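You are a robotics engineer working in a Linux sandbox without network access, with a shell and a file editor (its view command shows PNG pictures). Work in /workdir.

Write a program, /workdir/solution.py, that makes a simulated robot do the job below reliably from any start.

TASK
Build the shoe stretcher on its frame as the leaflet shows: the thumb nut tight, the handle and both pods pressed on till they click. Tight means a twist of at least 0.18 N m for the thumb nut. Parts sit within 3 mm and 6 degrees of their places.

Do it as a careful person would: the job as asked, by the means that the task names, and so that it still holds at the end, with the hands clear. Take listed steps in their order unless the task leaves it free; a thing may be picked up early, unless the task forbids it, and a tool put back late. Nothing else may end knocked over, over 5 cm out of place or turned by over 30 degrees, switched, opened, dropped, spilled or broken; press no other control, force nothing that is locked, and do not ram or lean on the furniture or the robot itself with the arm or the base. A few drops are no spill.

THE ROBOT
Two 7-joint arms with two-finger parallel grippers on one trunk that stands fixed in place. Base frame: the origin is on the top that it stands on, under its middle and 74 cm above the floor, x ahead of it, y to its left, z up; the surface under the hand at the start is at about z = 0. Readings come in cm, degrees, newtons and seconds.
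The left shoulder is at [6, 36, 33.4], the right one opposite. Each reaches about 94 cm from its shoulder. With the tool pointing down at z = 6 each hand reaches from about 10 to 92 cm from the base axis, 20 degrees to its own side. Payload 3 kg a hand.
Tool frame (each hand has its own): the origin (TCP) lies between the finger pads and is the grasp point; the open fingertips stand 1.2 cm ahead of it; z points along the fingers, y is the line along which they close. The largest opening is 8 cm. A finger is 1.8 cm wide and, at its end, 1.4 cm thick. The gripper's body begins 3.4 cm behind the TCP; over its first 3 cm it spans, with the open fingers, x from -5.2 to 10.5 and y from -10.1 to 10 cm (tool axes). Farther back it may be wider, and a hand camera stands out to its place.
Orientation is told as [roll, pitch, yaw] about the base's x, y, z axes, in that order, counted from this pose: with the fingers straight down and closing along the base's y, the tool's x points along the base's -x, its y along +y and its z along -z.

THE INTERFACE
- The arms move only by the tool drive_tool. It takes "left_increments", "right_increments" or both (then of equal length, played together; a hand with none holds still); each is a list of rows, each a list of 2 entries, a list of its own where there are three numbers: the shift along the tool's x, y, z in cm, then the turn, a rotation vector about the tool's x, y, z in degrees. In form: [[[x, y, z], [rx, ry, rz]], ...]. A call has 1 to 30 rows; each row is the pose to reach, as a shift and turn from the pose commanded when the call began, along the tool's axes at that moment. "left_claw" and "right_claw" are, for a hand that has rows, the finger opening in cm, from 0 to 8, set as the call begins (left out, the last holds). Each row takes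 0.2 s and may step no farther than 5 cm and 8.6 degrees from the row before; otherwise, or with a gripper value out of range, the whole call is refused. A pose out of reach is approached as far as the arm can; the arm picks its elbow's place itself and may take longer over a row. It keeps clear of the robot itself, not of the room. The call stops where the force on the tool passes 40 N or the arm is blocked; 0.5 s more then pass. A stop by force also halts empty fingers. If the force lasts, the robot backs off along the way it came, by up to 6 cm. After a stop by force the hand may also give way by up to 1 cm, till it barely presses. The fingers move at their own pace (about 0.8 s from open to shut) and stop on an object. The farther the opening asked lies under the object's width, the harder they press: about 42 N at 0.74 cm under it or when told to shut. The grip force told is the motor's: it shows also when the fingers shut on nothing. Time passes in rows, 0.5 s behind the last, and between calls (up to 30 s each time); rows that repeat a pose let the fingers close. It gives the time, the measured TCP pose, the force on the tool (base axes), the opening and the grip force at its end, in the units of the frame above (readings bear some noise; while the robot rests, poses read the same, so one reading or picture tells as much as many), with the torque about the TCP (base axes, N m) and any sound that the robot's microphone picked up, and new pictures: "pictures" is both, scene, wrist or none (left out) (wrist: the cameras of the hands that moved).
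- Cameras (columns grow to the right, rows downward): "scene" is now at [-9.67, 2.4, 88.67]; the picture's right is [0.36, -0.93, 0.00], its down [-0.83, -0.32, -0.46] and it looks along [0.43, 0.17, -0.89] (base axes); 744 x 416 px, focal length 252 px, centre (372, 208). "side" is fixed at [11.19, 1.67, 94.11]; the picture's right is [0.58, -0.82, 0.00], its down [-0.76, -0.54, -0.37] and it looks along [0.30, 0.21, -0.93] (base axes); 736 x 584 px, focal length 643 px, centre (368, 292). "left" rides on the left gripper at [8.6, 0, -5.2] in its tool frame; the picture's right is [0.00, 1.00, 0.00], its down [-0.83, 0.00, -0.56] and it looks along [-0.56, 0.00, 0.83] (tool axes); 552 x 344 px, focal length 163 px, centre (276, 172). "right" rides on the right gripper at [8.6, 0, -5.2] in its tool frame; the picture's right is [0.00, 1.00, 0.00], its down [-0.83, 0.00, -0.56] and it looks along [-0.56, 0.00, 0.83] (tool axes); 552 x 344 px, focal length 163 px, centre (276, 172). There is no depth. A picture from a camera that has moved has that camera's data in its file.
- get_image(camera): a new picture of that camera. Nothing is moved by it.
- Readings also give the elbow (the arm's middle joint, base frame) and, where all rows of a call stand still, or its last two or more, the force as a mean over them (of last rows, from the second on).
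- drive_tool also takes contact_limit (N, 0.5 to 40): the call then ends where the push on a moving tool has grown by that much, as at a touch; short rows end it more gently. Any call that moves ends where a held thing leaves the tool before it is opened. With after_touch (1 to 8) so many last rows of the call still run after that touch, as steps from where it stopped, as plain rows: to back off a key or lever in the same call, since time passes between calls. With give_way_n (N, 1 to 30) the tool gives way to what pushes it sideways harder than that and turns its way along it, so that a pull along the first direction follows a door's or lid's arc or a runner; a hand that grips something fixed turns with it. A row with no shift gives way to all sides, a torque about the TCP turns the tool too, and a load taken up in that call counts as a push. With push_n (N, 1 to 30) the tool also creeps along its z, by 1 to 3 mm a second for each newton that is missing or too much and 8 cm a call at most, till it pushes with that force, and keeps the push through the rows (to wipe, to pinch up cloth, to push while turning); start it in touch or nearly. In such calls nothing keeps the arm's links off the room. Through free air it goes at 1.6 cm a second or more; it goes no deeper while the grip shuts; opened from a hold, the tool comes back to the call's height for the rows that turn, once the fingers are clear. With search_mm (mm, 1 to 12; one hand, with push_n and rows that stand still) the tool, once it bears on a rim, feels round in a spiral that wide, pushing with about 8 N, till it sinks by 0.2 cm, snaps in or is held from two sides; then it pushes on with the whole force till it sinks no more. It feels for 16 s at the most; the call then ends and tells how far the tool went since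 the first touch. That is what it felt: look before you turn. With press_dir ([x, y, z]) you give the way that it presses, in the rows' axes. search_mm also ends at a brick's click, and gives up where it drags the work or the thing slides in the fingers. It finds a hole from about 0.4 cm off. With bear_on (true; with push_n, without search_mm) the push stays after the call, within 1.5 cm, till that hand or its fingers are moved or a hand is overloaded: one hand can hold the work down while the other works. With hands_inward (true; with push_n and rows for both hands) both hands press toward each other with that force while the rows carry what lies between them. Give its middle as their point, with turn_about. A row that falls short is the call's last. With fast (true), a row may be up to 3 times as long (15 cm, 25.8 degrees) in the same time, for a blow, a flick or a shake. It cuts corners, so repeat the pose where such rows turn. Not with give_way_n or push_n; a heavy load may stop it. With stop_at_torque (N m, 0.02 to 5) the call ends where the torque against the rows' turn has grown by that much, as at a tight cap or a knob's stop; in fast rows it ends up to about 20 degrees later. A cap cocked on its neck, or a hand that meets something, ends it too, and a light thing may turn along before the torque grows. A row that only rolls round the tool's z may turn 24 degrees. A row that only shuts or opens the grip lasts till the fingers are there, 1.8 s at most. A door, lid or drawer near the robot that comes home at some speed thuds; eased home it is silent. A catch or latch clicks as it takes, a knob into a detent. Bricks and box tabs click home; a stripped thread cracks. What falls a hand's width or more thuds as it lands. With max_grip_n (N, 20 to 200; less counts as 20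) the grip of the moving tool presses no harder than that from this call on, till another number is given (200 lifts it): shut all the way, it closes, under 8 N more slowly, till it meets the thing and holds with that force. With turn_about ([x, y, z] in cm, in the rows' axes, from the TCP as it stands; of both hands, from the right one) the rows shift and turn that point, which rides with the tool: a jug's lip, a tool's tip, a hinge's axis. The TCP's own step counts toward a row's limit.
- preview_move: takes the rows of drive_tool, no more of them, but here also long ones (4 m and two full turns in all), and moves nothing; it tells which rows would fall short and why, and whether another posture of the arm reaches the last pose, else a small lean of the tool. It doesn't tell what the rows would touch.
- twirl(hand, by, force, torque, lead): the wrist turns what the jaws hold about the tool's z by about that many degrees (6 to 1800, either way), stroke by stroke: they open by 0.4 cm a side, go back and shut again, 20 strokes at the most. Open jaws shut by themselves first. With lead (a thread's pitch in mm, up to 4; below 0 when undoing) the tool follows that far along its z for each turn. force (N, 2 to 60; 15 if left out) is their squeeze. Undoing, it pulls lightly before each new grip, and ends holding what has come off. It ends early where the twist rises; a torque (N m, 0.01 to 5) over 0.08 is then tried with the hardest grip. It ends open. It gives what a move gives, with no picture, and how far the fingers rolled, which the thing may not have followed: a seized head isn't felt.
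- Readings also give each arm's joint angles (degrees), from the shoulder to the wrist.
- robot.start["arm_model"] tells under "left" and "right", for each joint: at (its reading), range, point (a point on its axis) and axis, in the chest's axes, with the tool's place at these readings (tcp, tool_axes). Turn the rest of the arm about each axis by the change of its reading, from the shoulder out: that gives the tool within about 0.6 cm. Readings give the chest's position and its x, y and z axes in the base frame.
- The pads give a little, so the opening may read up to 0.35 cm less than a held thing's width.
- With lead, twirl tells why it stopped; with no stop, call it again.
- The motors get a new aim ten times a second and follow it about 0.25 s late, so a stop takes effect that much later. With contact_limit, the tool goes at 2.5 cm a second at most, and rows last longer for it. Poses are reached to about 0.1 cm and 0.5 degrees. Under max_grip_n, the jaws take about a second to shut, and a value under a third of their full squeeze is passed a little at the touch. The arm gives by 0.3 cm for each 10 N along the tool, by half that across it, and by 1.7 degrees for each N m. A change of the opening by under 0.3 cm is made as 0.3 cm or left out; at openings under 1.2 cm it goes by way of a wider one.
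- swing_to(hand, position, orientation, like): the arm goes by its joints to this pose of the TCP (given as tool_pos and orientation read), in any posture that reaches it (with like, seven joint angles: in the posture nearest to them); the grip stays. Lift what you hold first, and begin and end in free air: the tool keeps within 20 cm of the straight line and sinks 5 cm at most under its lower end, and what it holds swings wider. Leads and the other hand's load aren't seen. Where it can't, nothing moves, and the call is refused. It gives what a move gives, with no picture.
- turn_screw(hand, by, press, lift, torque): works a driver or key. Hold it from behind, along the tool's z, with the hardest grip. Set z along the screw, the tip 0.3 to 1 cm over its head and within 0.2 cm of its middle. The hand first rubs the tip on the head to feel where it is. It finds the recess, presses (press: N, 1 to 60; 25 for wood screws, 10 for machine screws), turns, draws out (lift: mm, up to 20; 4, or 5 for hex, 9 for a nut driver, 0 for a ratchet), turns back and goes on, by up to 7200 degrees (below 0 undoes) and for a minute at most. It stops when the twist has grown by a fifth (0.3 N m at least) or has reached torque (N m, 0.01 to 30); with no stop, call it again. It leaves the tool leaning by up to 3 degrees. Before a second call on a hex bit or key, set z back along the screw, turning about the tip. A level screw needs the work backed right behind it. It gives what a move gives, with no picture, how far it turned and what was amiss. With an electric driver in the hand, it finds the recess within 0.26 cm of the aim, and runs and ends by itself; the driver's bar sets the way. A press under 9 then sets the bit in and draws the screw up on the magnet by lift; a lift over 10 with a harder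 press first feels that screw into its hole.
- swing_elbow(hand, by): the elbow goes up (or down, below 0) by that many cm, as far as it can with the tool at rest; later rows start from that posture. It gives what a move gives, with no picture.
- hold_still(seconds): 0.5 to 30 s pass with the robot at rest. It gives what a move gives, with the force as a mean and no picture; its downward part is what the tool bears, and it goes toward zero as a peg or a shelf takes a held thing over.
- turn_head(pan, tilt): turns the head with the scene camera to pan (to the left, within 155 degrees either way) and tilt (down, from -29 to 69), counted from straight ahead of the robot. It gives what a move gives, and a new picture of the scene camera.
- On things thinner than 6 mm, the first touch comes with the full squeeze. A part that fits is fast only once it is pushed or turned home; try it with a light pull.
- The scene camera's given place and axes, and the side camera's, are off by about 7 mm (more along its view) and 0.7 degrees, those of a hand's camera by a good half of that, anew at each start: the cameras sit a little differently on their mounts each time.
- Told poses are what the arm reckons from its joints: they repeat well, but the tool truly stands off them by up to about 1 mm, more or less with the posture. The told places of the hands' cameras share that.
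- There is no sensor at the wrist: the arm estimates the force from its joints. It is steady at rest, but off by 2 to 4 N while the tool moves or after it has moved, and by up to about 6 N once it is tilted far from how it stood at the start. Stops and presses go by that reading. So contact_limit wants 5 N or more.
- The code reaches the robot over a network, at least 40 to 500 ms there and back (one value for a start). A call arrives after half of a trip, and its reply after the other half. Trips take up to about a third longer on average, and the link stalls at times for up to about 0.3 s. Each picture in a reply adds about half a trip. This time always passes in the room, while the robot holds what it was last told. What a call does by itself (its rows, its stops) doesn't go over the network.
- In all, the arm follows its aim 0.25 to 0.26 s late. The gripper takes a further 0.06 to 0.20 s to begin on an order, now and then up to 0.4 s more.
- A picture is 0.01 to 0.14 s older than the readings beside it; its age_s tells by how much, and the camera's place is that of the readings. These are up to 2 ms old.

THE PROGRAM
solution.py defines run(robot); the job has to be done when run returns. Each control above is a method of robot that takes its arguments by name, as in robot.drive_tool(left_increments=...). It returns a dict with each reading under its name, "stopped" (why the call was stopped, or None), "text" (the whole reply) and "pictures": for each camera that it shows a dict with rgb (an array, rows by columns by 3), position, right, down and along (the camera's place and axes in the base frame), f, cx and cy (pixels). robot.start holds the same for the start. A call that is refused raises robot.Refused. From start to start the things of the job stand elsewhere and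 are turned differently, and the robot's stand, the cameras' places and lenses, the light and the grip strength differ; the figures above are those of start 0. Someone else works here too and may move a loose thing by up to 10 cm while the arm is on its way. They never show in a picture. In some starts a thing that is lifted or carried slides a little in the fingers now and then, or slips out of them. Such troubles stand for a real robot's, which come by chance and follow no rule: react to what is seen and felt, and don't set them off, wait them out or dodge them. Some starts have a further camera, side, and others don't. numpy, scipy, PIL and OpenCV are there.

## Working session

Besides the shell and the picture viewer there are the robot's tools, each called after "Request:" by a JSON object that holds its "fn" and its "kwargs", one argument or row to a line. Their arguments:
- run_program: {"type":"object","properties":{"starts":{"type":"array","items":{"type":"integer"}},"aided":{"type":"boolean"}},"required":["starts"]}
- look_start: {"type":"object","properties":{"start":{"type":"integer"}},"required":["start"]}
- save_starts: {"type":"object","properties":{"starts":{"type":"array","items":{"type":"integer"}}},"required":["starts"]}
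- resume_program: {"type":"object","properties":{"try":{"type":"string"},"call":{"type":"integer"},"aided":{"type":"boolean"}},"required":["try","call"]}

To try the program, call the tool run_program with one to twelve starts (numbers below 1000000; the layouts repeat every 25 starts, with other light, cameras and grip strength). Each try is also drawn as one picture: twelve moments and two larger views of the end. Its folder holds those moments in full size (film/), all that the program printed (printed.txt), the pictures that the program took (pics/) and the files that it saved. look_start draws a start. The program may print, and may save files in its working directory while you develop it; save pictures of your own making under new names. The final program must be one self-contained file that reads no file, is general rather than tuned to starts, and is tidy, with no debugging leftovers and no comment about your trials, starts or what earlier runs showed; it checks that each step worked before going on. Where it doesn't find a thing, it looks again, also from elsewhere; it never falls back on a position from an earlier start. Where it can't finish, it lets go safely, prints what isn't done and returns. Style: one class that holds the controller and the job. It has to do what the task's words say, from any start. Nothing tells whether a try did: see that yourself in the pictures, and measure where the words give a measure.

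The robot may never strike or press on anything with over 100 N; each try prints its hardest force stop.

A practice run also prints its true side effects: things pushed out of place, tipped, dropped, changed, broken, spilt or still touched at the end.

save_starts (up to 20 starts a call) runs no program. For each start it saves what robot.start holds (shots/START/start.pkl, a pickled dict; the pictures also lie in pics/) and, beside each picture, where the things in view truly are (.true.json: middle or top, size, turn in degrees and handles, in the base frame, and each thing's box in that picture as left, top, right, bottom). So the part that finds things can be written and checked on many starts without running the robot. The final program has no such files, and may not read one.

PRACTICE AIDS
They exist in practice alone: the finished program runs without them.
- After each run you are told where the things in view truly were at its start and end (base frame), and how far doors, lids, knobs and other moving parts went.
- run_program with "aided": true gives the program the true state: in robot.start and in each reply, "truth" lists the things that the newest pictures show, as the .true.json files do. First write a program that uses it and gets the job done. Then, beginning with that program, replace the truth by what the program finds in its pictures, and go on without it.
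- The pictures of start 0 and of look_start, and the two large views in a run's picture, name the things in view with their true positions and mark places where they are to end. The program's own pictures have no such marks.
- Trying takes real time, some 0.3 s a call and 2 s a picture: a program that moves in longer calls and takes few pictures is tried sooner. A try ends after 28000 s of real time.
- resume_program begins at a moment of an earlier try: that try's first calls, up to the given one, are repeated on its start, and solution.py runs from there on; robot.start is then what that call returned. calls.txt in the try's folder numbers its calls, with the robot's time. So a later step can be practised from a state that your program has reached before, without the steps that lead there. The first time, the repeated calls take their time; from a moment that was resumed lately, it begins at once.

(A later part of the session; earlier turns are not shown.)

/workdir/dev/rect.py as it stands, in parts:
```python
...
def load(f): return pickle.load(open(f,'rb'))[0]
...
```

```bash
cd /workdir; cat src/a_math.py; cat src/c_arm.py; cat dev/ex2.py
```

```text
"""Builds the shoe stretcher on its frame with two arms and their hand cameras.

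Lengths are in cm, angles in degrees. A pose is a 4 x 4 matrix. Every part is a small mesh; it is
found and measured by matching the edges of that mesh with the pictures.
"""
from itertools import product
from types import SimpleNamespace as Record

import cv2
import numpy as np
from numpy.linalg import inv, norm
from scipy.ndimage import maximum_filter
from scipy.spatial.transform import Rotation


# ---------------------------------------------------------------- poses

def unit(v):
    return v / (norm(v, axis=-1, keepdims=True) + 1e-12)


def pose(shift=(0, 0, 0), roll=0, pitch=0, yaw=0):
    T = np.eye(4)
    T[:3, :3] = Rotation.from_euler("xyz", [roll, pitch, yaw], degrees=True).as_matrix()
    T[:3, 3] = shift
    return T


def nudge(step):
    """The pose of a shift and a rotation vector."""
    T = np.eye(4)
    T[:3, :3] = Rotation.from_rotvec(step[3:], degrees=True).as_matrix()
    T[:3, 3] = step[:3]
    return T


def step_of(T):
    return np.r_[T[:3, 3], Rotation.from_matrix(T[:3, :3]).as_rotvec(degrees=True)]


def apart(A, B):
    """Distance and angle between two poses."""
    step = step_of(inv(A) @ B)
    return norm(step[:3]), norm(step[3:])


def carry(T, points):
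    return np.asarray(points, float) @ T[:3, :3].T + T[:3, 3]


def shifted(T, shift):
    T = T.copy()
    T[:3, 3] += shift
    return T


def raised(T, height):
    return shifted(T, (0, 0, height))


def at_height(T, z):
    return raised(T, z - T[2, 3])


def heading(T):
    return np.degrees(np.arctan2(T[1, 0], T[0, 0]))


def line(A, B, cm, degrees):
    """Poses from A (left out) to B in even steps no longer than those given."""
    step = step_of(inv(A) @ B)
    count = int(np.ceil(max(norm(step[:3]) / cm, norm(step[3:]) / degrees, 1e-3)))
    return [A @ nudge(step * (i + 1) / count) for i in range(count)]


DOWN = np.diag([-1.0, 1, -1, 1])
FLIP = np.diag([-1.0, -1, 1, 1])


def tool_pose(position, roll=0, pitch=0, yaw=0):
    return pose(position, roll, pitch, yaw) @ DOWN


# ---------------------------------------------------------------- arm kinematics

def arm_chain(model, chest):
    """The joints of robot.start["arm_model"] in the base frame."""
    tool = np.eye(4)
    tool[:3, :3] = Rotation.from_matrix(np.transpose(model["tool_axes"])).as_matrix()
    tool[:3, 3] = np.add(model["tcp"], chest)
    axis = unit(np.array(model["axis"], float))
    cross = np.cross(np.eye(3), axis[:, None])
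    low, high = np.transpose(model["range"])
    return Record(at=np.array(model["at"]), low=low, high=high, axis=axis, cross=cross, square=cross @ cross,
                  point=np.add(model["point"], chest), tool=tool)


def forward(chain, joints):
    """Tool poses, joint points and joint axes for rows of joint angles."""
    angle = np.radians(joints - chain.at)[..., None, None]
    turns = np.eye(3) + np.sin(angle) * chain.cross + (1 - np.cos(angle)) * chain.square
    R, t = np.tile(np.eye(3), (len(joints), 1, 1)), np.zeros((len(joints), 3))
    points, axes = [], []
    for i in range(7):
        points.append(R @ chain.point[i] + t)
        axes.append(R @ chain.axis[i])
        R = R @ turns[:, i]
        t = points[-1] - R @ chain.point[i]
    tool = np.tile(np.eye(4), (len(joints), 1, 1))
    tool[:, :3, :3], tool[:, :3, 3] = R @ chain.tool[:3, :3], R @ chain.tool[:3, 3] + t
    return tool, np.stack(points, 1), np.stack(axes, 1)


def inverse(chain, goal, joints, rounds):
    """Moves rows of joint angles by least steps toward a tool pose; tells which of them got there."""
    for remaining in range(rounds, -1, -1):
        tool, points, axes = forward(chain, joints)
        turn = Rotation.from_matrix(goal[:3, :3] @ tool[:, :3, :3].transpose(0, 2, 1)).as_rotvec()
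        error = np.c_[goal[:3, 3] - tool[:, :3, 3], 20 * turn]
        if not remaining:
            return joints, norm(error, axis=1) < 0.15
        J = np.concatenate([np.cross(axes, tool[:, None, :3, 3] - points), 20 * axes], 2)
        pinned = (joints <= chain.low + 3) | (joints >= chain.high - 3)
        J = J * np.where(pinned, 0.3, 1)[..., None]
        move = np.degrees(J @ np.linalg.solve(J.transpose(0, 2, 1) @ J + np.eye(6), error[..., None]))[..., 0]
        move *= np.minimum(1, 30 / (np.abs(move).max(1, keepdims=True) + 1e-9))
        joints = np.clip(joints + move, chain.low + 3, chain.high - 3)


def arm_balls(chain, joints):
    """Centres of balls of LINK_RADIUS that fill the arm: 7 round the shoulder, 8 to the forearm, 6 at the wrist."""
    tool, p, axis = forward(chain, joints)
    shoulder, upper, elbow, wrist = p[:, 1], p[:, 2], p[:, 3], p[:, 5]
    tcp, z = tool[:, :3, 3], tool[:, :3, 2]
    fore = wrist - 38.4 * unit(np.sign(((wrist - elbow) * axis[:, 4]).sum(1, keepdims=True)) * axis[:, 4])
    balls = [shoulder - (0, 0, h) for h in (27, 18, 9)] + [shoulder + s * axis[:, 1] for s in (-7, 7)]
    balls += [shoulder + s * (upper - shoulder) for s in (0.35, 0.7)] + [elbow + s * axis[:, 3] for s in (-6, 6)]
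    balls += [fore + s * (wrist - fore) + side * axis[:, 5] for s, side in ((0.3, 0), (0.45, 0), (0.6, 2), (0.75, 4))]
    balls += [wrist + 7 * axis[:, 5], wrist + 3 * axis[:, 5], wrist] + [tcp - s * z for s in (24, 19, 14)]
    balls += [carry_rows(tool, (0, y, -7)) for y in (-6, 6)] + [carry_rows(tool, (7, 0, -6))]
    return np.stack(balls, 1)


def carry_rows(poses, point):
    return poses[:, :3, :3] @ np.array(point, float) + poses[:, :3, 3]

import pickle
class Ex:
    def __init__(s,robot):
        s.r=robot; s.last=robot.start
    def T(s,h): return tool_pose(s.last[h+'_tool_pos'],*s.last[h+'_orientation'])
    def say(s,h,tag):
        l=s.last; extra={k:v for k,v in l.items() if not(k.startswith(('left_','right_','chest','head')) or k in('text','pictures','truth','clock','stopped','stops so far') or 'joints allow' in k or k.startswith('stopped in'))}
        print(tag,l['clock'],h,l[h+'_tool_pos'],l[h+'_orientation'],'F',l[h+'_ft_force'],'M',l[h+'_moment'],'open',l[h+'_opening'],l[h+'_grip_force'],str(l['stopped'])[:90] if l['stopped'] else '',extra or '')
    def drive(s,h,poses,claw=None,tag='',**kw):
        A=inv(s.T(h)); rows=[[list(x[:3]),list(x[3:])] for x in (step_of(A@P) for P in poses)]
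        if claw is not None: kw[h+'_claw']=claw
        s.last=s.r.drive_tool(**{h+'_increments':rows},**kw)
        if tag or s.last['stopped']: s.say(h,tag)
    def go(s,h,*goals,cm=4.5,deg=8,rest=0,**kw):
        P=[];A=s.T(h)
        for G in goals: P+=line(A,G,cm,deg); A=G
        P+=[A]*rest
        while len(P)>30:
            s.drive(h,P[:25],claw=kw.get('claw')); P=P[25:]
        s.drive(h,P,**kw)
    def grip(s,h,claw,**kw): s.drive(h,[s.T(h)],claw=claw,tag='grip',**kw)
    def exact(s,h,G,**kw):
        s.go(h,G,rest=1,**kw); s.go(h,G,rest=1,tag='at')
    def truth(s,*names,cam='side'):
        r=s.r.get_image(camera=cam); T=r['truth']; T=T['things'] if isinstance(T,dict) else T
        out=[]
        for t in T:
            if any((' '+n) in ' '+t['name'] for n in names): print('   TRUE',*[v for k,v in t.items() if k not in('box','size')]); out.append(t)
        return out[0] if out else None
    def snap(s,h,name):
        r=s.r.get_image(camera=h); pickle.dump((r['pictures'][h],{k:v for k,v in s.last.items() if k!='pictures'},r.get('truth')),open(name+'.pkl','wb'))
F=pose((36.5,14.8,0),yaw=-90)
def top(x,y,z,yaw=180): return pose((x,y,z),yaw=yaw)@DOWN
def flat(t,dz=0): return pose(t['centre'],yaw=t['yaw'])@pose((0,0,-dz))
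def pick(e,h,name,Pof,g,wide,up=9,**kw):
    P=Pof(e.truth(name) or START[name])
    for k in range(3):
        G=P@g
        e.go(h,at_height(e.T(h),max(e.T(h)[2,3],14)),at_height(G,14),claw=wide) if k==0 else e.go(h,at_height(G,10))
        e.go(h,at_height(G,9))
        P2=Pof(e.truth(name,cam=h)); d=apart(P,P2)[0]; P=P2
        if d<.3: break
    G=P@g
    e.go(h,raised(G,2)); e.exact(h,G); e.grip(h,0,**kw); e.go(h,raised(G,up),tag='lifted')
START={n:dict(centre=c,yaw=y,tilt=0) for n,c,y in [('left toe',(47.7,0,2.2),-60),('right toe',(25,-5.7,2.2),-121),('cone',(25.7,26.8,2.6),77),('heel',(48.6,41.9,2.2),-63),('yoke',(48.9,25.6,1.8),-88),('thumb',(42,12.6,.7),0),('wheel',(48.7,32,3.4),92),('handle',(28.7,40.2,2.6),77),('white',(42.1,32.7,.8),-110),('blue',(34.9,31.9,.8),176)]}

def place(e,h,name,Pof,W,g,hover,release,extra=-.2):
    e.go(h,at_height(e.T(h),13),at_height(W@g,13)); e.exact(h,raised(W@g,hover+.3)); e.snap(h,'over_'+name)
    Q=W@inv(Pof(e.truth(name,cam=h)))@e.T(h)
    e.exact(h,raised(Q,hover))
    e.go(h,raised(Q,extra),cm=.3,contact_limit=8,tag='down'); e.truth(name,cam=h); print('short by',e.T(h)[2,3]-Q[2,3])
    e.snap(h,'down_'+name)
    if release:
        e.grip(h,e.last[h+'_opening']+release); e.go(h,at_height(Q,12),cm=1.5,tag='up'); e.truth(name,cam=h); e.snap(h,'done_'+name)
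```

```bash
cd /workdir; cat dev/geo.py; cat dev/gfit.py; cat dev/g_toe.py; cat dev/m.py
```

```text
import numpy as np, cv2
from scipy.spatial.transform import Rotation as Rot

def unit(v):
    return v / (np.linalg.norm(v, axis=-1, keepdims=True) + 1e-12)

def pose(shift=(0, 0, 0), roll=0, pitch=0, yaw=0):
    T = np.eye(4)
    T[:3, :3] = Rot.from_euler("xyz", [roll, pitch, yaw], degrees=True).as_matrix()
    T[:3, 3] = shift
    return T

def nudge(d):
    T = np.eye(4)
    T[:3, :3] = Rot.from_rotvec(d[3:6], degrees=True).as_matrix()
    T[:3, 3] = d[:3]
    return T

def carry(T, points):
    return np.asarray(points, float) @ T[:3, :3].T + T[:3, 3]

inv = np.linalg.inv

def lathe(profile, at=(0, 0, 0), sides=20):
    a = np.arange(sides) * 2 * np.pi / sides
    return np.array([np.c_[r * np.cos(a), r * np.sin(a), np.full(sides, z)] for r, z in profile]) + at

def along_x(rings):
    return rings[..., [2, 0, 1]]

def prism(outline, low, high):
    return np.array([np.c_[outline, np.broadcast_to(z, len(outline))] for z in (low, high)], float)

def box(x0, x1, y0, y1, z0, z1):
    return prism([(x0, y0), (x1, y0), (x1, y1), (x0, y1)], z0, z1)

def rim(x, y, radius, height):
    ring = lathe([(radius, 0)], (x, y, 0), 16)[0]
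    ring[:, 2] = height(ring[:, 0], ring[:, 1]) if callable(height) else height
    return ring

class Shape:
    def __init__(self, solids, rims=(), spacing=0.35):
        tris, edges = [], []
        for k, rings in enumerate(solids):
            ends = [np.broadcast_to(r.mean(0), r.shape)[None] for r in (rings[0], rings[-1])]
            grid = np.concatenate([ends[0], rings, ends[1]])
            turn = np.roll(grid, -1, 1)
            if (np.cross(turn[1:] - grid[:-1], grid[1:] - turn[:-1]) * grid[1:]).sum() < 0:
                flip = -1
            else:
                flip = 1
            normal = flip * unit(np.cross(turn[1:] - grid[:-1], grid[1:] - turn[:-1]))
            for corners in ((grid[:-1], turn[:-1], turn[1:]), (grid[:-1], turn[1:], grid[1:])):
                tris.append(np.stack(corners[::flip], 2).reshape(-1, 3, 3))
            for edge in ((grid[1:-1], turn[1:-1], normal[:-1], normal[1:]),
                         (grid[1:-2], grid[2:-1], normal[1:-1], np.roll(normal, 1, 1)[1:-1])):
                e = np.concatenate(edge, 2).reshape(-1, 12)
                edges.append(np.c_[e, np.zeros(len(e)), np.full(len(e), k)])
        for k, ring in enumerate(rims):
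            turn = np.roll(ring, -1, 0)
            normal = np.broadcast_to(unit(np.cross(ring - ring.mean(0), turn - ring).sum(0)), ring.shape)
            edges.append(np.c_[ring, turn, normal, normal, np.ones(len(ring)), np.full(len(ring), -1 - k)])
        tris, e = np.concatenate(tris), np.concatenate(edges)
        self.all_edges = e
        self.tris = tris[np.linalg.norm(np.cross(tris[:, 1] - tris[:, 0], tris[:, 2] - tris[:, 0]), axis=1) > 1e-6]
        length = np.linalg.norm(e[:, 3:6] - e[:, :3], axis=1)
        count = np.where(length > 1e-4, np.ceil(length / spacing), 0).astype(int)
        share = np.concatenate([(np.arange(n) + 0.5) / n for n in count if n])[:, None]
        self.idx, self.share = np.repeat(np.arange(len(e)), count), share
        e = np.repeat(e, count, 0)
        self.point = e[:, :3] * (1 - share) + e[:, 3:6] * share
        self.tangent = unit(e[:, 3:6] - e[:, :3])
        self.length = np.repeat(length / np.maximum(count, 1), count)
        self.sides = e[:, 6:12].reshape(-1, 2, 3)
        self.is_rim = e[:, 12] > 0
        self.tag = e[:, 13]
        self.crease = self.is_rim | ((self.sides[:, 0] * self.sides[:, 1]).sum(1) < 0.55)

    def seen_from(self, eye, covers=None):
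        facing = (self.sides * unit(eye - self.point)[:, None]).sum(2)
        outline = facing[:, 0] * facing[:, 1] < 0
        index = np.flatnonzero(outline | (self.crease & (facing.min(1) > np.where(self.is_rim, 0.3, 0.1))))
        tris = self.tris if covers is None else np.concatenate([self.tris, covers])
        slack = np.where(self.is_rim[index], 1.3, 0.25)
        return index[~hidden(eye, self.point[index], tris, slack)]

def hidden(eye, points, tris, slack=0.25):
    t = (tris - eye).astype(np.float32)
    normal = np.cross(t[:, 1] - t[:, 0], t[:, 2] - t[:, 0])
    depth = (normal * t[:, 0]).sum(1)
    t, normal, depth = t[depth < 0], normal[depth < 0], depth[depth < 0]
    ray = points - eye
    ray = (ray * (1 - slack / np.linalg.norm(ray, axis=1))[:, None]).astype(np.float32)
    hit = ray @ normal.T < depth
    for i in range(3):
        hit &= ray @ np.cross(t[:, i], t[:, (i + 1) % 3]).T < 0
    return hit.any(1)
import sys,pickle; sys.path.insert(0,'/workdir/dev')
from geo import *
from m import Cam,grid
from scipy.optimize import least_squares
def getcam(run,n,dz):
    cal=np.load(f'/workdir/runs/{run}/cal.npy'); cal[:3]+=dz*np.array([0,-.56,.83])
    c=Cam(f'/workdir/runs/{run}/{n}.pkl',cal); c.log=np.log(c.im.astype(np.float32)+25); c.name=n
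    return c
L=lambda n:getcam('005_start0',n,.16)
Rr=lambda n:getcam('007_start0',n,.29)
def search(cam,uv,nrm,reach):
    s=np.arange(-reach-1.5,reach+1.51,.5); tan=nrm[:,::-1]*[1,-1]
    prof=0
    for k in (-1,0,1):
        q=(uv[:,None]+s[None,:,None]*nrm[:,None]+k*.8*tan[:,None]).astype(np.float32)
        prof=prof+cv2.remap(cam.log,q[...,0],q[...,1],cv2.INTER_CUBIC,borderMode=cv2.BORDER_REPLICATE)/3
    prof=np.exp(prof)/100
    d=prof[:,2:]-prof[:,:-2]; s=s[1:-1]
    g=np.sqrt((d**2).sum(2)/3+4*((d-d.mean(2,keepdims=True))**2).sum(2)/3)
    pk=(g[:,1:-1]>=g[:,:-2])&(g[:,1:-1]>g[:,2:])
    sc=pk*np.sqrt(g[:,1:-1])*np.exp(-.5*(s[1:-1]/(.8*reach))**2)
    i=sc.argmax(1)+1; r=np.arange(len(i)); a,b,c=g[r,i-1],g[r,i],g[r,i+1]
    off=s[i]+.5*np.clip(.5*(a-c)/(a-2*b+c-1e-9),-.5,.5)
    return off,b*(sc.max(1)>0)
def gfit(build,P,free,obs,reaches=(6,4,3,2,2,1.5),sig=.3,vs=.06,out=None,s=3,n=3,fingers=True):
    """obs: list of (cam, key of pose); P: dict of params (floats or lists); build(P,key)->(solids,rims,T)"""
    P={k:np.array(v,float) for k,v in P.items()}; P0={k:v.copy() for k,v in P.items()}
    sl={};k=0
    for f in free: sl[f]=slice(k,k+P[f].size); k+=P[f].size
    N=k; x=np.r_[np.concatenate([P[f].ravel() for f in free]),np.zeros(3*len(obs))]; x0=x.copy()
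    sg=np.r_[np.concatenate([np.full(P[f].size,3. if f.startswith('T') else sig) for f in free]),np.full(3*len(obs),vs)]
    def getP(x):
        Q=dict(P); Q.update({f:x[sl[f]].reshape(P[f].shape) for f in free}); return Q
    keys=sorted({o[1] for o in obs})
    def shapes(x):
        Q=getP(x); r={}
        for key in keys:
            so,ri,T=build(Q,key); r[key]=(Shape(so,ri),T)
        return r
    for reach in reaches:
        S=shapes(x); M=[]
        for j,(cam,key) in enumerate(obs):
            sh,T=S[key]; dv=x[N+3*j:N+3*j+3]
            i=sh.seen_from(carry(inv(T),cam.t-dv))
            W=carry(T,sh.point[i])+dv; ok=((W-cam.t)@cam.R[:,2])>2; i=i[ok];W=W[ok]
            uv=cam.proj(W); t=cam.proj(W+.05*sh.tangent[i]@T[:3,:3].T)-uv
            ln=np.linalg.norm(t,axis=1)/.05*sh.length[i]
            ok=(uv>4).all(1)&(uv[:,0]<548)&(uv[:,1]<325)&(ln>.5)
            if fingers: ok&=~((uv[:,1]>215)&(abs(uv[:,0]-276)>55)&(abs(uv[:,0]-276)<100+(uv[:,1]-215)*.8))
            i,uv,t,ln=i[ok],uv[ok],unit(t[ok]),ln[ok]; nr=t[:,::-1]*[1,-1]
            if len(i)==0: M.append(None); continue
            off,g=search(cam,uv,nr,reach); w=np.sqrt(np.clip(g/.12,0,1)**2*np.minimum(ln,4)/4)
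            M.append((sh.idx[i],sh.share[i],uv+off[:,None]*nr,nr,w,uv))
        def res(x,S=None):
            S=S or shapes(x); r=[]
            for j,((cam,key),m) in enumerate(zip(obs,M)):
                if m is None: continue
                sh,T=S[key]; e=sh.all_edges[m[0]]; p=e[:,:3]*(1-m[1])+e[:,3:6]*m[1]
                r.append(((cam.proj(carry(T,p)+x[N+3*j:N+3*j+3])-m[2])*m[3]).sum(1))
            return np.concatenate(r)
        r0=res(x,S); J=np.stack([(res(x+np.eye(len(x))[k]*1e-3,S if k>=N else None)-r0)/1e-3 for k in range(len(x))],1)
        w0=np.concatenate([m[4] for m in M if m is not None]); dx=np.zeros(len(x))
        for it in range(8):
            r=r0+J@dx; w=w0**2/(1+(r/(.25*reach))**2)**(1 if it<3 else 2)
            H=J.T@(J*w[:,None])+np.diag(1/sg**2); dx=np.linalg.solve(H,-J.T@(w*r0)-(x-x0)/sg**2)
        x=x+dx
    print('med res',np.median(abs(r[w0>.5])).round(3),'n',len(r))
    sd=np.sqrt(np.diag(inv(H))); Q=getP(x)
    for f in free: print(f,'=',np.round(Q[f],3).tolist(),'±',np.round(sd[sl[f]].max(),2))
    if out:
        ims=[]
        for (cam,key),m in zip(obs,M):
            if m is None: continue
            uv=m[5]; lo=np.maximum(uv.min(0).astype(int)-8,0); hi=uv.max(0).astype(int)+8
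            k=min(s,(1500/n)/(hi[0]-lo[0]),330/(hi[1]-lo[1]))
            im=cv2.resize(cam.im[lo[1]:hi[1],lo[0]:hi[0]],None,fx=k,fy=k,interpolation=cv2.INTER_CUBIC)
            for p,w in zip(uv,m[4]): cv2.circle(im,tuple(np.round(((p-lo+.5)*k-.5)*8).astype(int)),8,(0,255,0) if w>.4 else (255,0,255),-1,cv2.LINE_AA,3)
            ims.append(im[::-1,::-1])
        cv2.imwrite(out,grid(ims,n))
    return Q
from gfit import *
XS=np.array([-7,-5.8,-4.5,-3,-1.7,-.8,.3,1.8,3.2,4.5,5.6,6.4,7])
def build(P,key):
    side=1 if key=='L' else -1
    xs=XS.copy(); xs[0]=P['x0']; xs[-1]=P['x1']; xs[2]=P['xc']
    H=P['H'];W=P['W']; yin=np.r_[P['ch'],P['ch']*(xs[2]-xs[1])/(xs[2]-xs[0]),np.zeros(len(xs)-2)]
    n=np.interp(xs,[-7,-4.5,-1.7,2,7],P['n']); a=np.radians(np.linspace(0,90,9))
    rings=[]
    for x,h,w,y0,e,yt,yb in zip(xs,H,W,yin,n,P['yt'],P['yb']):
        y1=y0+yt; y0=y0+yb
        y=y1+(w-y1)*np.abs(np.cos(a))**(2/e); z=h*np.sin(a)**(2/e)
        yz=np.r_[[[y0,0]],np.c_[y,z]]
        rings.append(np.c_[np.full(len(yz),x),side*yz[:,0],yz[:,1]])
    rims=[]
    for k in ('h1'+key,'h2'+key,'h3'+key):
        x,y,z,r,sx,sy=P[k]
        rims.append(rim(x,side*y,r,lambda X,Y:z+sx*(X-x)+sy*(side*Y-y)))
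    T=P['T'+key]
    return [np.array(rings)],rims,pose((T[0],T[1],0),yaw=T[2])@pose((0,-1.9*side,0))
P=pickle.load(open('toe.pk','rb'))
P.update(yt=[0,0,0,.05,.1,.15,.2,.2,.2,.15,.1,.05,0],yb=np.zeros(13),H=[4.4,4.4,4.4,4.4,4.4,4.1,3.72,3.35,3.02,2.7,2.4,2.05,1.7],h1L=[-4.45,1.0,4.4,.31,0,0],h1R=[-4.45,1.1,4.4,.31,0,0],h2L=[4.12,.8,2.62,.31,-.2,-.1],h2R=[4.12,.8,2.62,.31,-.2,-.1],h3R=[1.9,2,2.2,.26,0,0],h3L=[1.0,1.9,2.5,.26,0,0])
obs=[(L(n),'L') for n in ['lt0','lt1','lt2']]+[(L(n),'R') for n in ['rt0','rt1','rt2']]+[(Rr(n),'R') for n in 'rt_top rt_a rt_b rt_top2 rt_c rt_top3 rt_d rt_top4 rt_e rt_top5'.split()]+[(Rr(n),'L') for n in 'lt_top lt_a lt_b lt_top2'.split()]
Q=gfit(build,P,['TL','TR','x1','xc','ch','H','W','n','yt','h1L','h2L','h3L','h1R','h2R','h3R'],obs,reaches=(8,6,6,4,4,3,2,2,1.5),vs=.1,out='/workdir/pics/v1.png',n=5)
pickle.dump(Q,open('/workdir/dev/toe2.pk','wb'))
import numpy as np, cv2, pickle
from scipy.spatial.transform import Rotation as Rot
from ba import camRT
class Cam:
    def __init__(s,f,cal,dz=0):
        c=pickle.load(open(f,'rb'))[0]; R,t=camRT(c)
        s.t=t+R@cal[:3]+[0,0,dz]; s.R=R@Rot.from_rotvec(cal[3:6],degrees=True).as_matrix(); s.f=c['f']; s.c=np.array([c['cx'],c['cy']])-.5; s.im=c['rgb'][:,:,::-1].copy()
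    def proj(s,P):
        q=(np.asarray(P,float)-s.t)@s.R
        return s.c+s.f*q[...,:2]/q[...,2:]
    def ray(s,u):
        d=s.R@np.r_[(np.array(u)-s.c)/s.f,1]; return s.t,d/np.linalg.norm(d)
def plane(cam,o,ex,ey,xr,yr,k=60,ticks=True):
    xs=np.arange(xr[0],xr[1],1/k); ys=np.arange(yr[1],yr[0],-1/k)
    X,Y=np.meshgrid(xs,ys)
    P=np.array(o)+X[...,None]*np.array(ex)+Y[...,None]*np.array(ey)
    uv=cam.proj(P).astype(np.float32)
    im=cv2.remap(cam.im,uv[...,0],uv[...,1],cv2.INTER_CUBIC)
    if ticks:
        for x in range(int(np.ceil(xr[0])),int(xr[1])+1):
            for y in range(int(np.ceil(yr[0])),int(yr[1])+1):
                p=(int(round((x-xr[0])*k)),int(round((yr[1]-y)*k)))
                cv2.drawMarker(im,p,(0,0,255) if x%5==0 and y%5==0 else (255,255,0),cv2.MARKER_CROSS,5,1)
            cv2.putText(im,str(x),(int((x-xr[0])*k)-5,10),0,.4,(0,255,255),1)
        for y in range(int(np.ceil(yr[0])),int(yr[1])+1): cv2.putText(im,str(y),(0,int((yr[1]-y)*k)+4),0,.4,(0,255,255),1)
    return im
def grid(ims,n):
    h=max(i.shape[0] for i in ims); w=max(i.shape[1] for i in ims)
    ims=[cv2.copyMakeBorder(i,0,h-i.shape[0],0,w-i.shape[1],cv2.BORDER_CONSTANT) for i in ims]
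    while len(ims)%n: ims.append(ims[0]*0)
    return np.vstack([np.hstack(ims[i:i+n]) for i in range(0,len(ims),n)])
def tri(rays):
    A=np.zeros((3,3));b=np.zeros(3)
    for o,d in rays:
        M=np.eye(3)-np.outer(d,d);A+=M;b+=M@o
    return np.linalg.solve(A,b)
```

View /workdir/start0/pics/000_side.png

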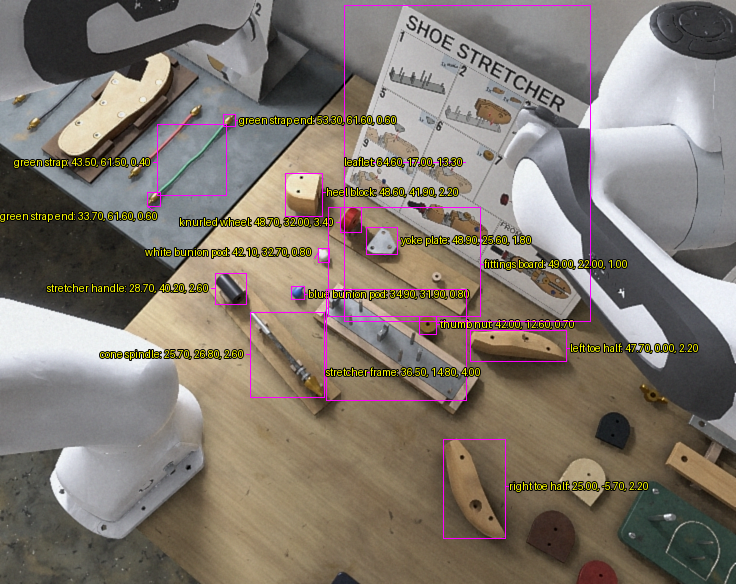

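View /workdir/start0/pics/000_scene.png

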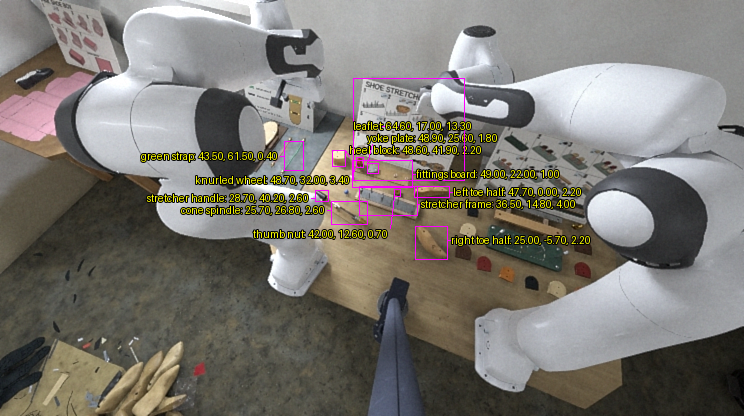

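```bash
cd /workdir; cat t_truth.py; python - <<'E'
import json,glob
for s in range(25):
    f=glob.glob(f'shots/{s}/pics/*scene*.true.json')
    T={}
    for g in glob.glob(f'shots/{s}/pics/*.true.json'):
        d=json.load(open(g)); d=d['things'] if isinstance(d,dict) else d
        for t in d: T[t['name']]=t
    if s==0: print(T.keys()); print(list(T.values())[0])
E
cat solution.py | tail -40; ls runs/016_start0 runs/015_start0; cat runs/016_start0/calls.txt | tail -5
```

```text
import json,glob,pickle,sys
A={}
for s in range(25):
    T={}
    fs=glob.glob(f'shots/{s}/pics/*.true.json')
    if not fs: continue
    for f in fs:
        for t in json.load(open(f))['things']: T[t['name']]=t
    d=pickle.load(open(f'shots/{s}/start.pkl','rb'))
    print('==',s,len(d['pictures']),d['left_tool_pos'],d['right_tool_pos'],d['head pan, tilt'], d['pictures']['right']['f'], d['pictures']['scene']['f'], d['pictures']['scene']['position'],d['chest position'])
    for n in T: A.setdefault(n,{})[s]=T[n]
for n in sorted(A):
    if 'strap' in n: continue
    print(n, next(iter(A[n].values())).get('size'))
    print('  '+' | '.join(f"{s}:{t['centre'][0]},{t['centre'][1]},{t['centre'][2]} {t.get('yaw',0):.0f}/{t.get('tilt')}" for s,t in A[n].items()))
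dict_keys(['left toe half', 'right toe half', 'heel block', 'cone spindle', 'knurled wheel', 'yoke plate', 'thumb nut', 'stretcher handle', 'white bunion pod', 'blue bunion pod', 'leaflet', 'green strap', 'green strap end', 'stretcher frame', 'fittings board'])
{'name': 'left toe half', 'centre': [47.7, 0.0, 2.2], 'size': [14.0, 3.8, 4.4], 'yaw': -60.0, 'tilt': 0, 'foot_top_z': [0.0, 4.4], 'box': [19, 102, 72, 138]}
        G=P@g
        e.go(h,at_height(e.T(h),max(e.T(h)[2,3],14)),at_height(G,14),claw=wide) if k==0 else e.go(h,at_height(G,10))
        e.go(h,at_height(G,9))
        P2=Pof(e.truth(name,cam=h)); d=apart(P,P2)[0]; P=P2
        if d<.3: break
    G=P@g
    e.go(h,raised(G,2)); e.exact(h,G); e.grip(h,0,**kw); e.go(h,raised(G,up),tag='lifted')
START={n:dict(centre=c,yaw=y,tilt=0) for n,c,y in [('left toe',(47.7,0,2.2),-60),('right toe',(25,-5.7,2.2),-121),('cone',(25.7,26.8,2.6),77),('heel',(48.6,41.9,2.2),-63),('yoke',(48.9,25.6,1.8),-88),('thumb',(42,12.6,.7),0),('wheel',(48.7,32,3.4),92),('handle',(28.7,40.2,2.6),77),('white',(42.1,32.7,.8),-110),('blue',(34.9,31.9,.8),176)]}

def place(e,h,name,Pof,W,g,hover,release,extra=-.2):
    e.go(h,at_height(e.T(h),13),at_height(W@g,13)); e.exact(h,raised(W@g,hover+.3)); e.snap(h,'over_'+name)
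    Q=W@inv(Pof(e.truth(name,cam=h)))@e.T(h)
    e.exact(h,raised(Q,hover))
    e.go(h,raised(Q,extra),cm=.3,contact_limit=8,tag='down'); e.truth(name,cam=h); print('short by',e.T(h)[2,3]-Q[2,3])
    e.snap(h,'down_'+name)
    if release:
        e.grip(h,e.last[h+'_opening']+release); e.go(h,at_height(Q,12),cm=1.5,tag='up'); e.truth(name,cam=h); e.snap(h,'done_'+name)
def run(robot):
    e=Ex(robot); rng=np.random.default_rng(1); log=[]
    e.go('right',tool_pose((45,-45,32),yaw=0))
    h='left'; e.go(h,tool_pose((42,50,25)))
    home=e.T(h); q0=e.last[h+'_joint angles']
    for k in range(70):
        a=rng.uniform(-30,60); rad=pose((6,36,0),yaw=a)
        R=pose(pitch=rng.choice([0,0,15,30,45,60]),roll=rng.choice([0,0,0,-25,25]))@pose(yaw=rng.choice([0,0,45,-45,90,-90,135,-135,180]))@DOWN
        low=carry(R,[(0,10,-3.4),(0,-10,-3.4),(10,0,-4),(-5.2,0,-4.4),(0,0,1.2)])[:,2].min()
        z=7-low+rng.choice([0,0,0,10])
        A=rad@pose((34,0,z+3))@R; B=rad@pose((6,0,z))@R
        o=Rotation.from_matrix((A@DOWN)[:3,:3]).as_euler('xyz',degrees=True)
        try: e.last=robot.swing_to(hand=h,position=list(A[:3,3]),orientation=list(o),like=[a,10,0,140,0,50,0])
        except robot.Refused as x: print('refused',str(x)[:150]); continue
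        qa=e.last[h+'_joint angles']; A=e.T(h)
        P=line(A,B,1.0,8)[:30]; rows=[[list(x[:3]),list(x[3:])] for x in (step_of(inv(A)@p) for p in P)]
        pv=robot.preview_move(left_increments=rows)
        e.drive(h,line(A,B,2,8))
        why=[v for kk,v in e.last.items() if 'out of reach' in kk]
        log.append(dict(qa=qa,A=A,B=B,q=e.last[h+'_joint angles'],T=e.T(h),why=why,pv=pv['text'],stopped=e.last['stopped']))
        e.go(h,A)
        pickle.dump(log,open('limits.pkl','wb'))
    print(log[0]['pv'],log[0]['why'])
runs/015_start0:
calls.txt
done_cone.pkl
done_heel.pkl
done_wheel.pkl
down_cone.pkl
down_heel.pkl
film
film.png
on_wheel.pkl
over_cone.pkl
over_heel.pkl
over_wheel.pkl
pics
printed.txt
solution.py

runs/016_start0:
calls.txt
film
film.png
pics
pod_held.pkl
pod_over.pkl
pod_over2.pkl
printed.txt
solution.py
150 184.7 s drive_tool
151 185.0 s get_image
152 185.4 s get_image
153 187.0 s drive_tool
154 188.0 s drive_tool
```

```bash
cd /workdir; ls pics | head -50; cat runs/016_start0/solution.py | tail -25; cat runs/016_start0/printed.txt; cat runs/015_start0/solution.py | tail -25; cat runs/015_start0/printed.txt | tail -30
```

```text
tmp.png
v1.png
v2.png
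START={n:dict(centre=c,yaw=y,tilt=0) for n,c,y in [('left toe',(47.7,0,2.2),-60),('right toe',(25,-5.7,2.2),-121),('cone',(25.7,26.8,2.6),77),('heel',(48.6,41.9,2.2),-63),('yoke',(48.9,25.6,1.8),-88),('thumb',(42,12.6,.7),0),('wheel',(48.7,32,3.4),92),('handle',(28.7,40.2,2.6),77),('white',(42.1,32.7,.8),-110),('blue',(34.9,31.9,.8),176)]}

def place(e,h,name,Pof,W,g,hover,release,extra=-.2):
    e.go(h,at_height(e.T(h),13),at_height(W@g,13)); e.exact(h,raised(W@g,hover+.3)); e.snap(h,'over_'+name)
    Q=W@inv(Pof(e.truth(name,cam=h)))@e.T(h)
    e.exact(h,raised(Q,hover))
    e.go(h,raised(Q,extra),cm=.3,contact_limit=8,tag='down'); e.truth(name,cam=h); print('short by',e.T(h)[2,3]-Q[2,3])
    e.snap(h,'down_'+name)
    if release:
        e.grip(h,e.last[h+'_opening']+release); e.go(h,at_height(Q,12),cm=1.5,tag='up'); e.truth(name,cam=h); e.snap(h,'done_'+name)
def run(robot):
    e=Ex(robot); h='right'
    e.go('left',tool_pose((45,50,22),yaw=90),tool_pose((30,75,32),yaw=60))
    lying=lambda t:pose(t['centre'],yaw=70)
    g=pose((-1.15,0,.66),pitch=-10)@DOWN
    pick(e,h,'white',lying,g,3,up=9)
    e.snap(h,'pod_held'); t=e.truth('white',cam=h)
    W=F@pose((7.33,2.5,4.12+.27),pitch=90); Q=W@g
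    e.last=robot.swing_to(hand=h,position=list(Q[:3,3]+[0,-3,12]),orientation=[0,-80,90],like=[40,20,-30,140,60,110,-100]); e.say(h,'swing'); print(e.last[h+'_joint angles'])
    e.exact(h,raised(Q,3)); e.snap(h,'pod_over'); t=e.truth('white','left toe',cam=h); t=e.truth('white',cam=h)
    Q=shifted(e.T(h),W[:3,3]-t['centre'])
    e.exact(h,raised(Q,1.4)); e.truth('white',cam=h); e.snap(h,'pod_over2')
    e.go(h,Q,cm=.15,contact_limit=6,tag='down'); print('short',e.T(h)[2,3]-Q[2,3]); e.truth('white',cam=h); e.snap(h,'pod_down')
    e.grip(h,2.6); e.truth('white',cam=h); e.go(h,raised(e.T(h),3)); e.truth('white',cam=h); e.snap(h,'pod_left')
    e.grip(h,0); G=shifted(Q,(0,-.1,0)); e.go(h,raised(G,3)); e.go(h,raised(G,.7),cm=.15,contact_limit=30,tag='press'); e.truth('white',cam=h); e.go(h,raised(G,5)); e.snap(h,'pod_done'); e.truth('white',cam=h)
   TRUE white bunion pod [42.1, 32.7, 0.8] -110.0 90 [0.0, 1.6]
   TRUE white bunion pod [42.1, 32.7, 0.8] -110.0 90 [0.0, 1.6]
 166.9 right [41.76, 31.59, 2.59] [0.1, -9.7, 70.0] F [0.3, 0.6, 2.1] M [-0.23, 0.18, 0.05] open 3.0 0.0 stopped in row 2 (right hand): the force on the tool passed its limit at 40 N (the reading 
at 168.1 right [41.76, 31.6, 2.25] [0.1, -7.9, 70.0] F [1.1, -5.5, 15.1] M [-1.25, 0.82, 0.1] open 3.0 0.1  
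grip 170.0 right [41.91, 31.73, 2.74] [-0.3, -10.3, 69.9] F [-0.9, -1.1, 4.0] M [-0.12, 0.06, -0.03] open 0.0 32.1 stopped in row 1 (right hand): the held thing left the tool; the commanded pose is now the 
lifted 171.2 right [41.72, 31.54, 10.32] [0.1, -10.2, 69.9] F [0.9, -1.1, -0.7] M [0.05, 0.24, 0.2] open 0.0 32.6  
   TRUE white bunion pod [42.5, 32.7, 0.8] -20.0 90 [-0.3, 1.9]
swing 177.0 right [38.94, 3.79, 17.54] [-0.4, -79.9, 90.3] F [1.1, 1.3, 1.2] M [-0.5, 0.19, 0.74] open 0.0 32.4  
[46.7, 13.4, -11.9, 146.1, 120.8, 70.8, -160.6]
at 181.1 right [39.0, 5.05, 13.89] [-79.6, -16.1, 177.2] F [1.4, -0.6, 3.0] M [-0.59, 0.19, 0.72] open 0.0 32.0  {'right hand out of reach, approached as far as the arm can': "row 1 (row 1: the arm would meet the robot's body; short by 0.4 cm and 8.0 degrees)"}
   TRUE left toe half [38.9, 8.4, 3.6] -91.0 0 [1.4, 5.8]
   TRUE white bunion pod [43.4, 38.3, 0.8] -158.0 90 [-0.2, 1.8]
   TRUE white bunion pod [43.4, 38.3, 0.8] -158.0 90 [-0.2, 1.8]
at 184.7 right [38.83, 3.85, 14.04] [-79.6, -16.1, 177.2] F [2.4, 1.0, 0.5] M [-0.36, 0.15, 0.83] open 0.0 32.5  {'right hand out of reach, approached as far as the arm can': "row 1 (row 1: the arm would meet the robot's body; short by 4.3 cm and 0.0 degrees)"}
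   TRUE white bunion pod [43.4, 38.3, 0.8] -158.0 90 [-0.2, 1.8]
Traceback (most recent call last):
  File "solution.py", line 149, in run
    e.go(h,Q,cm=.15,contact_limit=6,tag='down'); print('short',e.T(h)[2,3]-Q[2,3]); e.truth('white',cam=h); e.snap(h,'pod_down')
    ~~~~^^^^^^^^^^^^^^^^^^^^^^^^^^^^^^^^^^^^^^^
  File "solution.py", line 101, in go
    s.drive(h,P[:25],claw=kw.get('claw')); P=P[25:]
    ~~~~~~~^^^^^^^^^^^^^^^^^^^^^^^^^^^^^^
  File "solution.py", line 94, in drive
    s.last=s.r.drive_tool(**{h+'_increments':rows},**kw)
           ~~~~~~~~~~~~~~^^^^^^^^^^^^^^^^^^^^^^^^^^^^^^^
Refused: row 1 steps farther than a row can; nothing moved
def place(e,h,name,Pof,W,g,hover,release,extra=-.2):
    e.go(h,at_height(e.T(h),13),at_height(W@g,13)); e.exact(h,raised(W@g,hover+.3)); e.snap(h,'over_'+name)
    Q=W@inv(Pof(e.truth(name,cam=h)))@e.T(h)
    e.exact(h,raised(Q,hover))
    e.go(h,raised(Q,extra),cm=.3,contact_limit=8,tag='down'); e.truth(name,cam=h); print('short by',e.T(h)[2,3]-Q[2,3])
    e.snap(h,'down_'+name)
    if release:
        e.grip(h,e.last[h+'_opening']+release); e.go(h,at_height(Q,12),cm=1.5,tag='up'); e.truth(name,cam=h); e.snap(h,'done_'+name)
def run(robot):
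    e=Ex(robot); h='right'
    e.go('left',tool_pose((30,75,32),yaw=60))
    lying=lambda t:pose(t['centre'],yaw=e.last[h+'_orientation'][2]+180 if t['centre'][2]>4 else -103)
    g=top(.55,0,.65)
    pick(e,h,'cone',lying,g,2.5,up=6); place(e,h,'cone',lying,F@pose((-6.53,0,3.8)),g,3.4,1.0)
    e.go('right',tool_pose((40,-25,25),yaw=60)); h='left'
    e.go('left',tool_pose((45,50,22),yaw=90))
    g=top(1.2,0,3.2); Pof=lambda t:flat(t,2.2)
    pick(e,h,'heel',Pof,g,7.5,up=8); place(e,h,'heel',Pof,F@pose((-7.33,0,1.4)),g,4.7,1.0)
    lying=lambda t:pose(t['centre'],yaw=e.last[h+'_orientation'][2]+180 if t['centre'][0]<40 else -88)
    g=top(0,0,.5)
    pick(e,h,'wheel',lying,g,5.2,up=6)
    W=F@pose((-16.5,0,3.8)); e.go(h,raised(W@g,6)); e.exact(h,W@g); e.snap(h,'over_wheel')
    Q=W@inv(lying(e.truth('wheel','cone',cam=h) and e.truth('wheel',cam=h)))@e.T(h); e.exact(h,Q); e.truth('wheel',cam=h)
    e.go(h,shifted(Q,(0,-4.15,0)),cm=.3,contact_limit=8,tag='slide'); e.truth('wheel','cone',cam=h); e.snap(h,'on_wheel')
    e.grip(h,5); e.go(h,raised(e.T(h),7)); e.truth('wheel','cone',cam=h); e.snap(h,'done_wheel')
   TRUE heel block [48.6, 41.9, 2.2] -63.0 0 [0.0, 4.4]
at 109.2 left [49.1, 40.81, 3.22] [-0.1, 0.0, 116.7] F [-0.9, 0.3, -1.2] M [0.0, -0.06, 0.04] open 7.51 0.0  
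grip 111.1 left [49.12, 40.87, 3.21] [0.4, 0.0, 116.8] F [-0.9, 0.7, -1.2] M [-0.01, 0.06, 0.0] open 5.37 42.2  
lifted 112.3 left [49.16, 40.81, 11.19] [-0.1, 0.0, 117.1] F [0.1, 0.8, -1.1] M [-0.13, 0.02, 0.07] open 5.37 42.2  
at 117.0 left [36.5, 20.98, 9.6] [-0.1, -0.1, 89.9] F [-1.1, 1.3, -0.5] M [-0.19, -0.22, 0.21] open 5.37 42.0  
   TRUE heel block [36.4, 22.2, 8.6] -90.0 0 [6.3, 10.8]
at 120.3 left [36.65, 20.9, 9.35] [-0.1, -0.1, 89.9] F [-1.2, 1.5, -1.1] M [-0.27, -0.22, 0.23] open 5.37 42.4  
down 124.8 left [36.6, 20.88, 4.63] [-0.1, -0.1, 89.9] F [-1.5, 0.3, 3.6] M [0.12, 0.11, 0.2] open 5.37 42.3 stopped in row 17 (left hand): the force on the tool changed by as much as was asked; the  
   TRUE heel block [36.5, 22.1, 3.6] -90.0 0 [1.4, 5.8]
short by 0.03000000000000025
grip 126.9 left [36.54, 20.98, 4.63] [-0.1, -0.1, 89.9] F [-0.3, 0.5, 0.5] M [0.12, 0.19, 0.22] open 6.37 0.0  
up 128.8 left [36.58, 20.94, 12.03] [-0.1, 0.0, 89.9] F [-1.3, 2.1, -1.1] M [-0.13, -0.13, -0.01] open 6.37 0.0  
   TRUE heel block [36.5, 22.1, 3.6] -90.0 0 [1.4, 5.8]
   TRUE knurled wheel [48.7, 32.0, 3.4] 92.0 90 [1.5, 5.3]
   TRUE knurled wheel [48.7, 32.0, 3.4] 92.0 90 [1.5, 5.3]
at 137.3 left [48.78, 32.03, 3.99] [0.2, -0.1, 92.1] F [-1.1, 0.6, -1.6] M [0.01, -0.08, 0.14] open 5.16 0.0  
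grip 139.2 left [48.78, 32.04, 3.97] [0.2, -0.1, 92.1] F [-0.9, 0.5, -1.6] M [0.02, -0.09, 0.14] open 3.67 42.3  
lifted 140.4 left [48.62, 31.96, 9.87] [-0.1, 0.1, 92.1] F [-0.5, 0.7, -1.6] M [-0.02, 0.04, 0.06] open 3.67 41.8  
at 144.5 left [36.51, 31.34, 4.27] [0.0, -0.2, 89.9] F [-0.5, 0.9, -1.0] M [-0.07, -0.08, 0.17] open 3.67 42.3  
   TRUE cone spindle [36.6, 21.3, 3.8] 0.0 90 [2.7, 4.9]
   TRUE knurled wheel [36.5, 31.3, 3.7] -176.0 90 [1.8, 5.7]
   TRUE knurled wheel [36.5, 31.3, 3.7] -176.0 90 [1.8, 5.7]
at 148.4 left [36.53, 31.3, 4.43] [0.0, -0.2, 89.9] F [-0.8, 1.7, -1.7] M [-0.15, -0.02, -0.02] open 3.67 41.7  
   TRUE knurled wheel [36.5, 31.3, 3.9] -177.0 90 [2.0, 5.8]
slide 152.4 left [36.5, 27.22, 4.39] [0.0, -0.2, 89.9] F [1.0, 1.5, -2.8] M [-0.19, 0.18, 0.1] open 3.67 42.2  
   TRUE cone spindle [36.5, 21.3, 3.8] 0.0 90 [2.6, 5.0]
   TRUE knurled wheel [36.4, 27.2, 3.9] -177.0 90 [1.9, 5.8]
grip 154.5 left [36.5, 27.24, 4.39] [0.0, -0.2, 89.9] F [0.9, 1.4, -2.3] M [-0.19, 0.17, 0.1] open 4.97 0.1  
   TRUE cone spindle [36.5, 21.3, 3.8] 1.0 90 [2.6, 4.9]
   TRUE knurled wheel [36.5, 27.2, 3.7] 8.0 90 [1.7, 5.7]
```

```bash
cd /workdir; python - <<'E'
import json,glob,pickle
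import numpy as np
names={'left toe half':'LT','right toe half':'RT','heel block':'heel','cone spindle':'sp','knurled wheel':'wh','yoke plate':'yk','thumb nut':'nut','stretcher handle':'hd','white bunion pod':'W','blue bunion pod':'B','stretcher frame':'fr'}
for s in range(25):
    T={}
    for g in glob.glob(f'shots/{s}/pics/*.true.json'):
        d=json.load(open(g)); d=d['things'] if isinstance(d,dict) else d
        for t in d: T[t['name']]=t
    fy=T['stretcher frame']['centre'][1]
    print(s,'fy',fy,' '.join(f"{v}({T[k]['centre'][0]:.0f},{T[k]['centre'][1]-fy:.0f},{T[k].get('yaw',0):.0f})" if k in T else v+'?' for k,v in names.items() if v!='fr'))
E
```

```text
0 fy 14.8 LT(48,-15,-60) RT(25,-20,-121) heel(49,27,-63) sp(26,12,77) wh(49,17,92) yk(49,11,-88) nut(42,-2,-20) hd(29,25,77) W(42,18,-110) B(35,17,176)
1 fy 14.8 LT(46,-11,-88) RT(24,-12,-97) heel(39,29,-154) sp(28,11,88) wh(50,21,148) yk(50,14,-89) nut(47,1,96) hd(28,25,88) W(30,-5,-5) B(37,-22,134)
2 fy 9.8 LT(45,-20,-79) RT(22,-18,-98) heel(48,30,6) sp(24,10,87) wh(45,20,97) yk(46,14,-83) nut(29,-8,-125) hd(25,24,87) W(28,11,-11) B(31,-18,84)Traceback (most recent call last):
  File "<stdin>", line 9, in <module>
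KeyError: 'stretcher frame'
```

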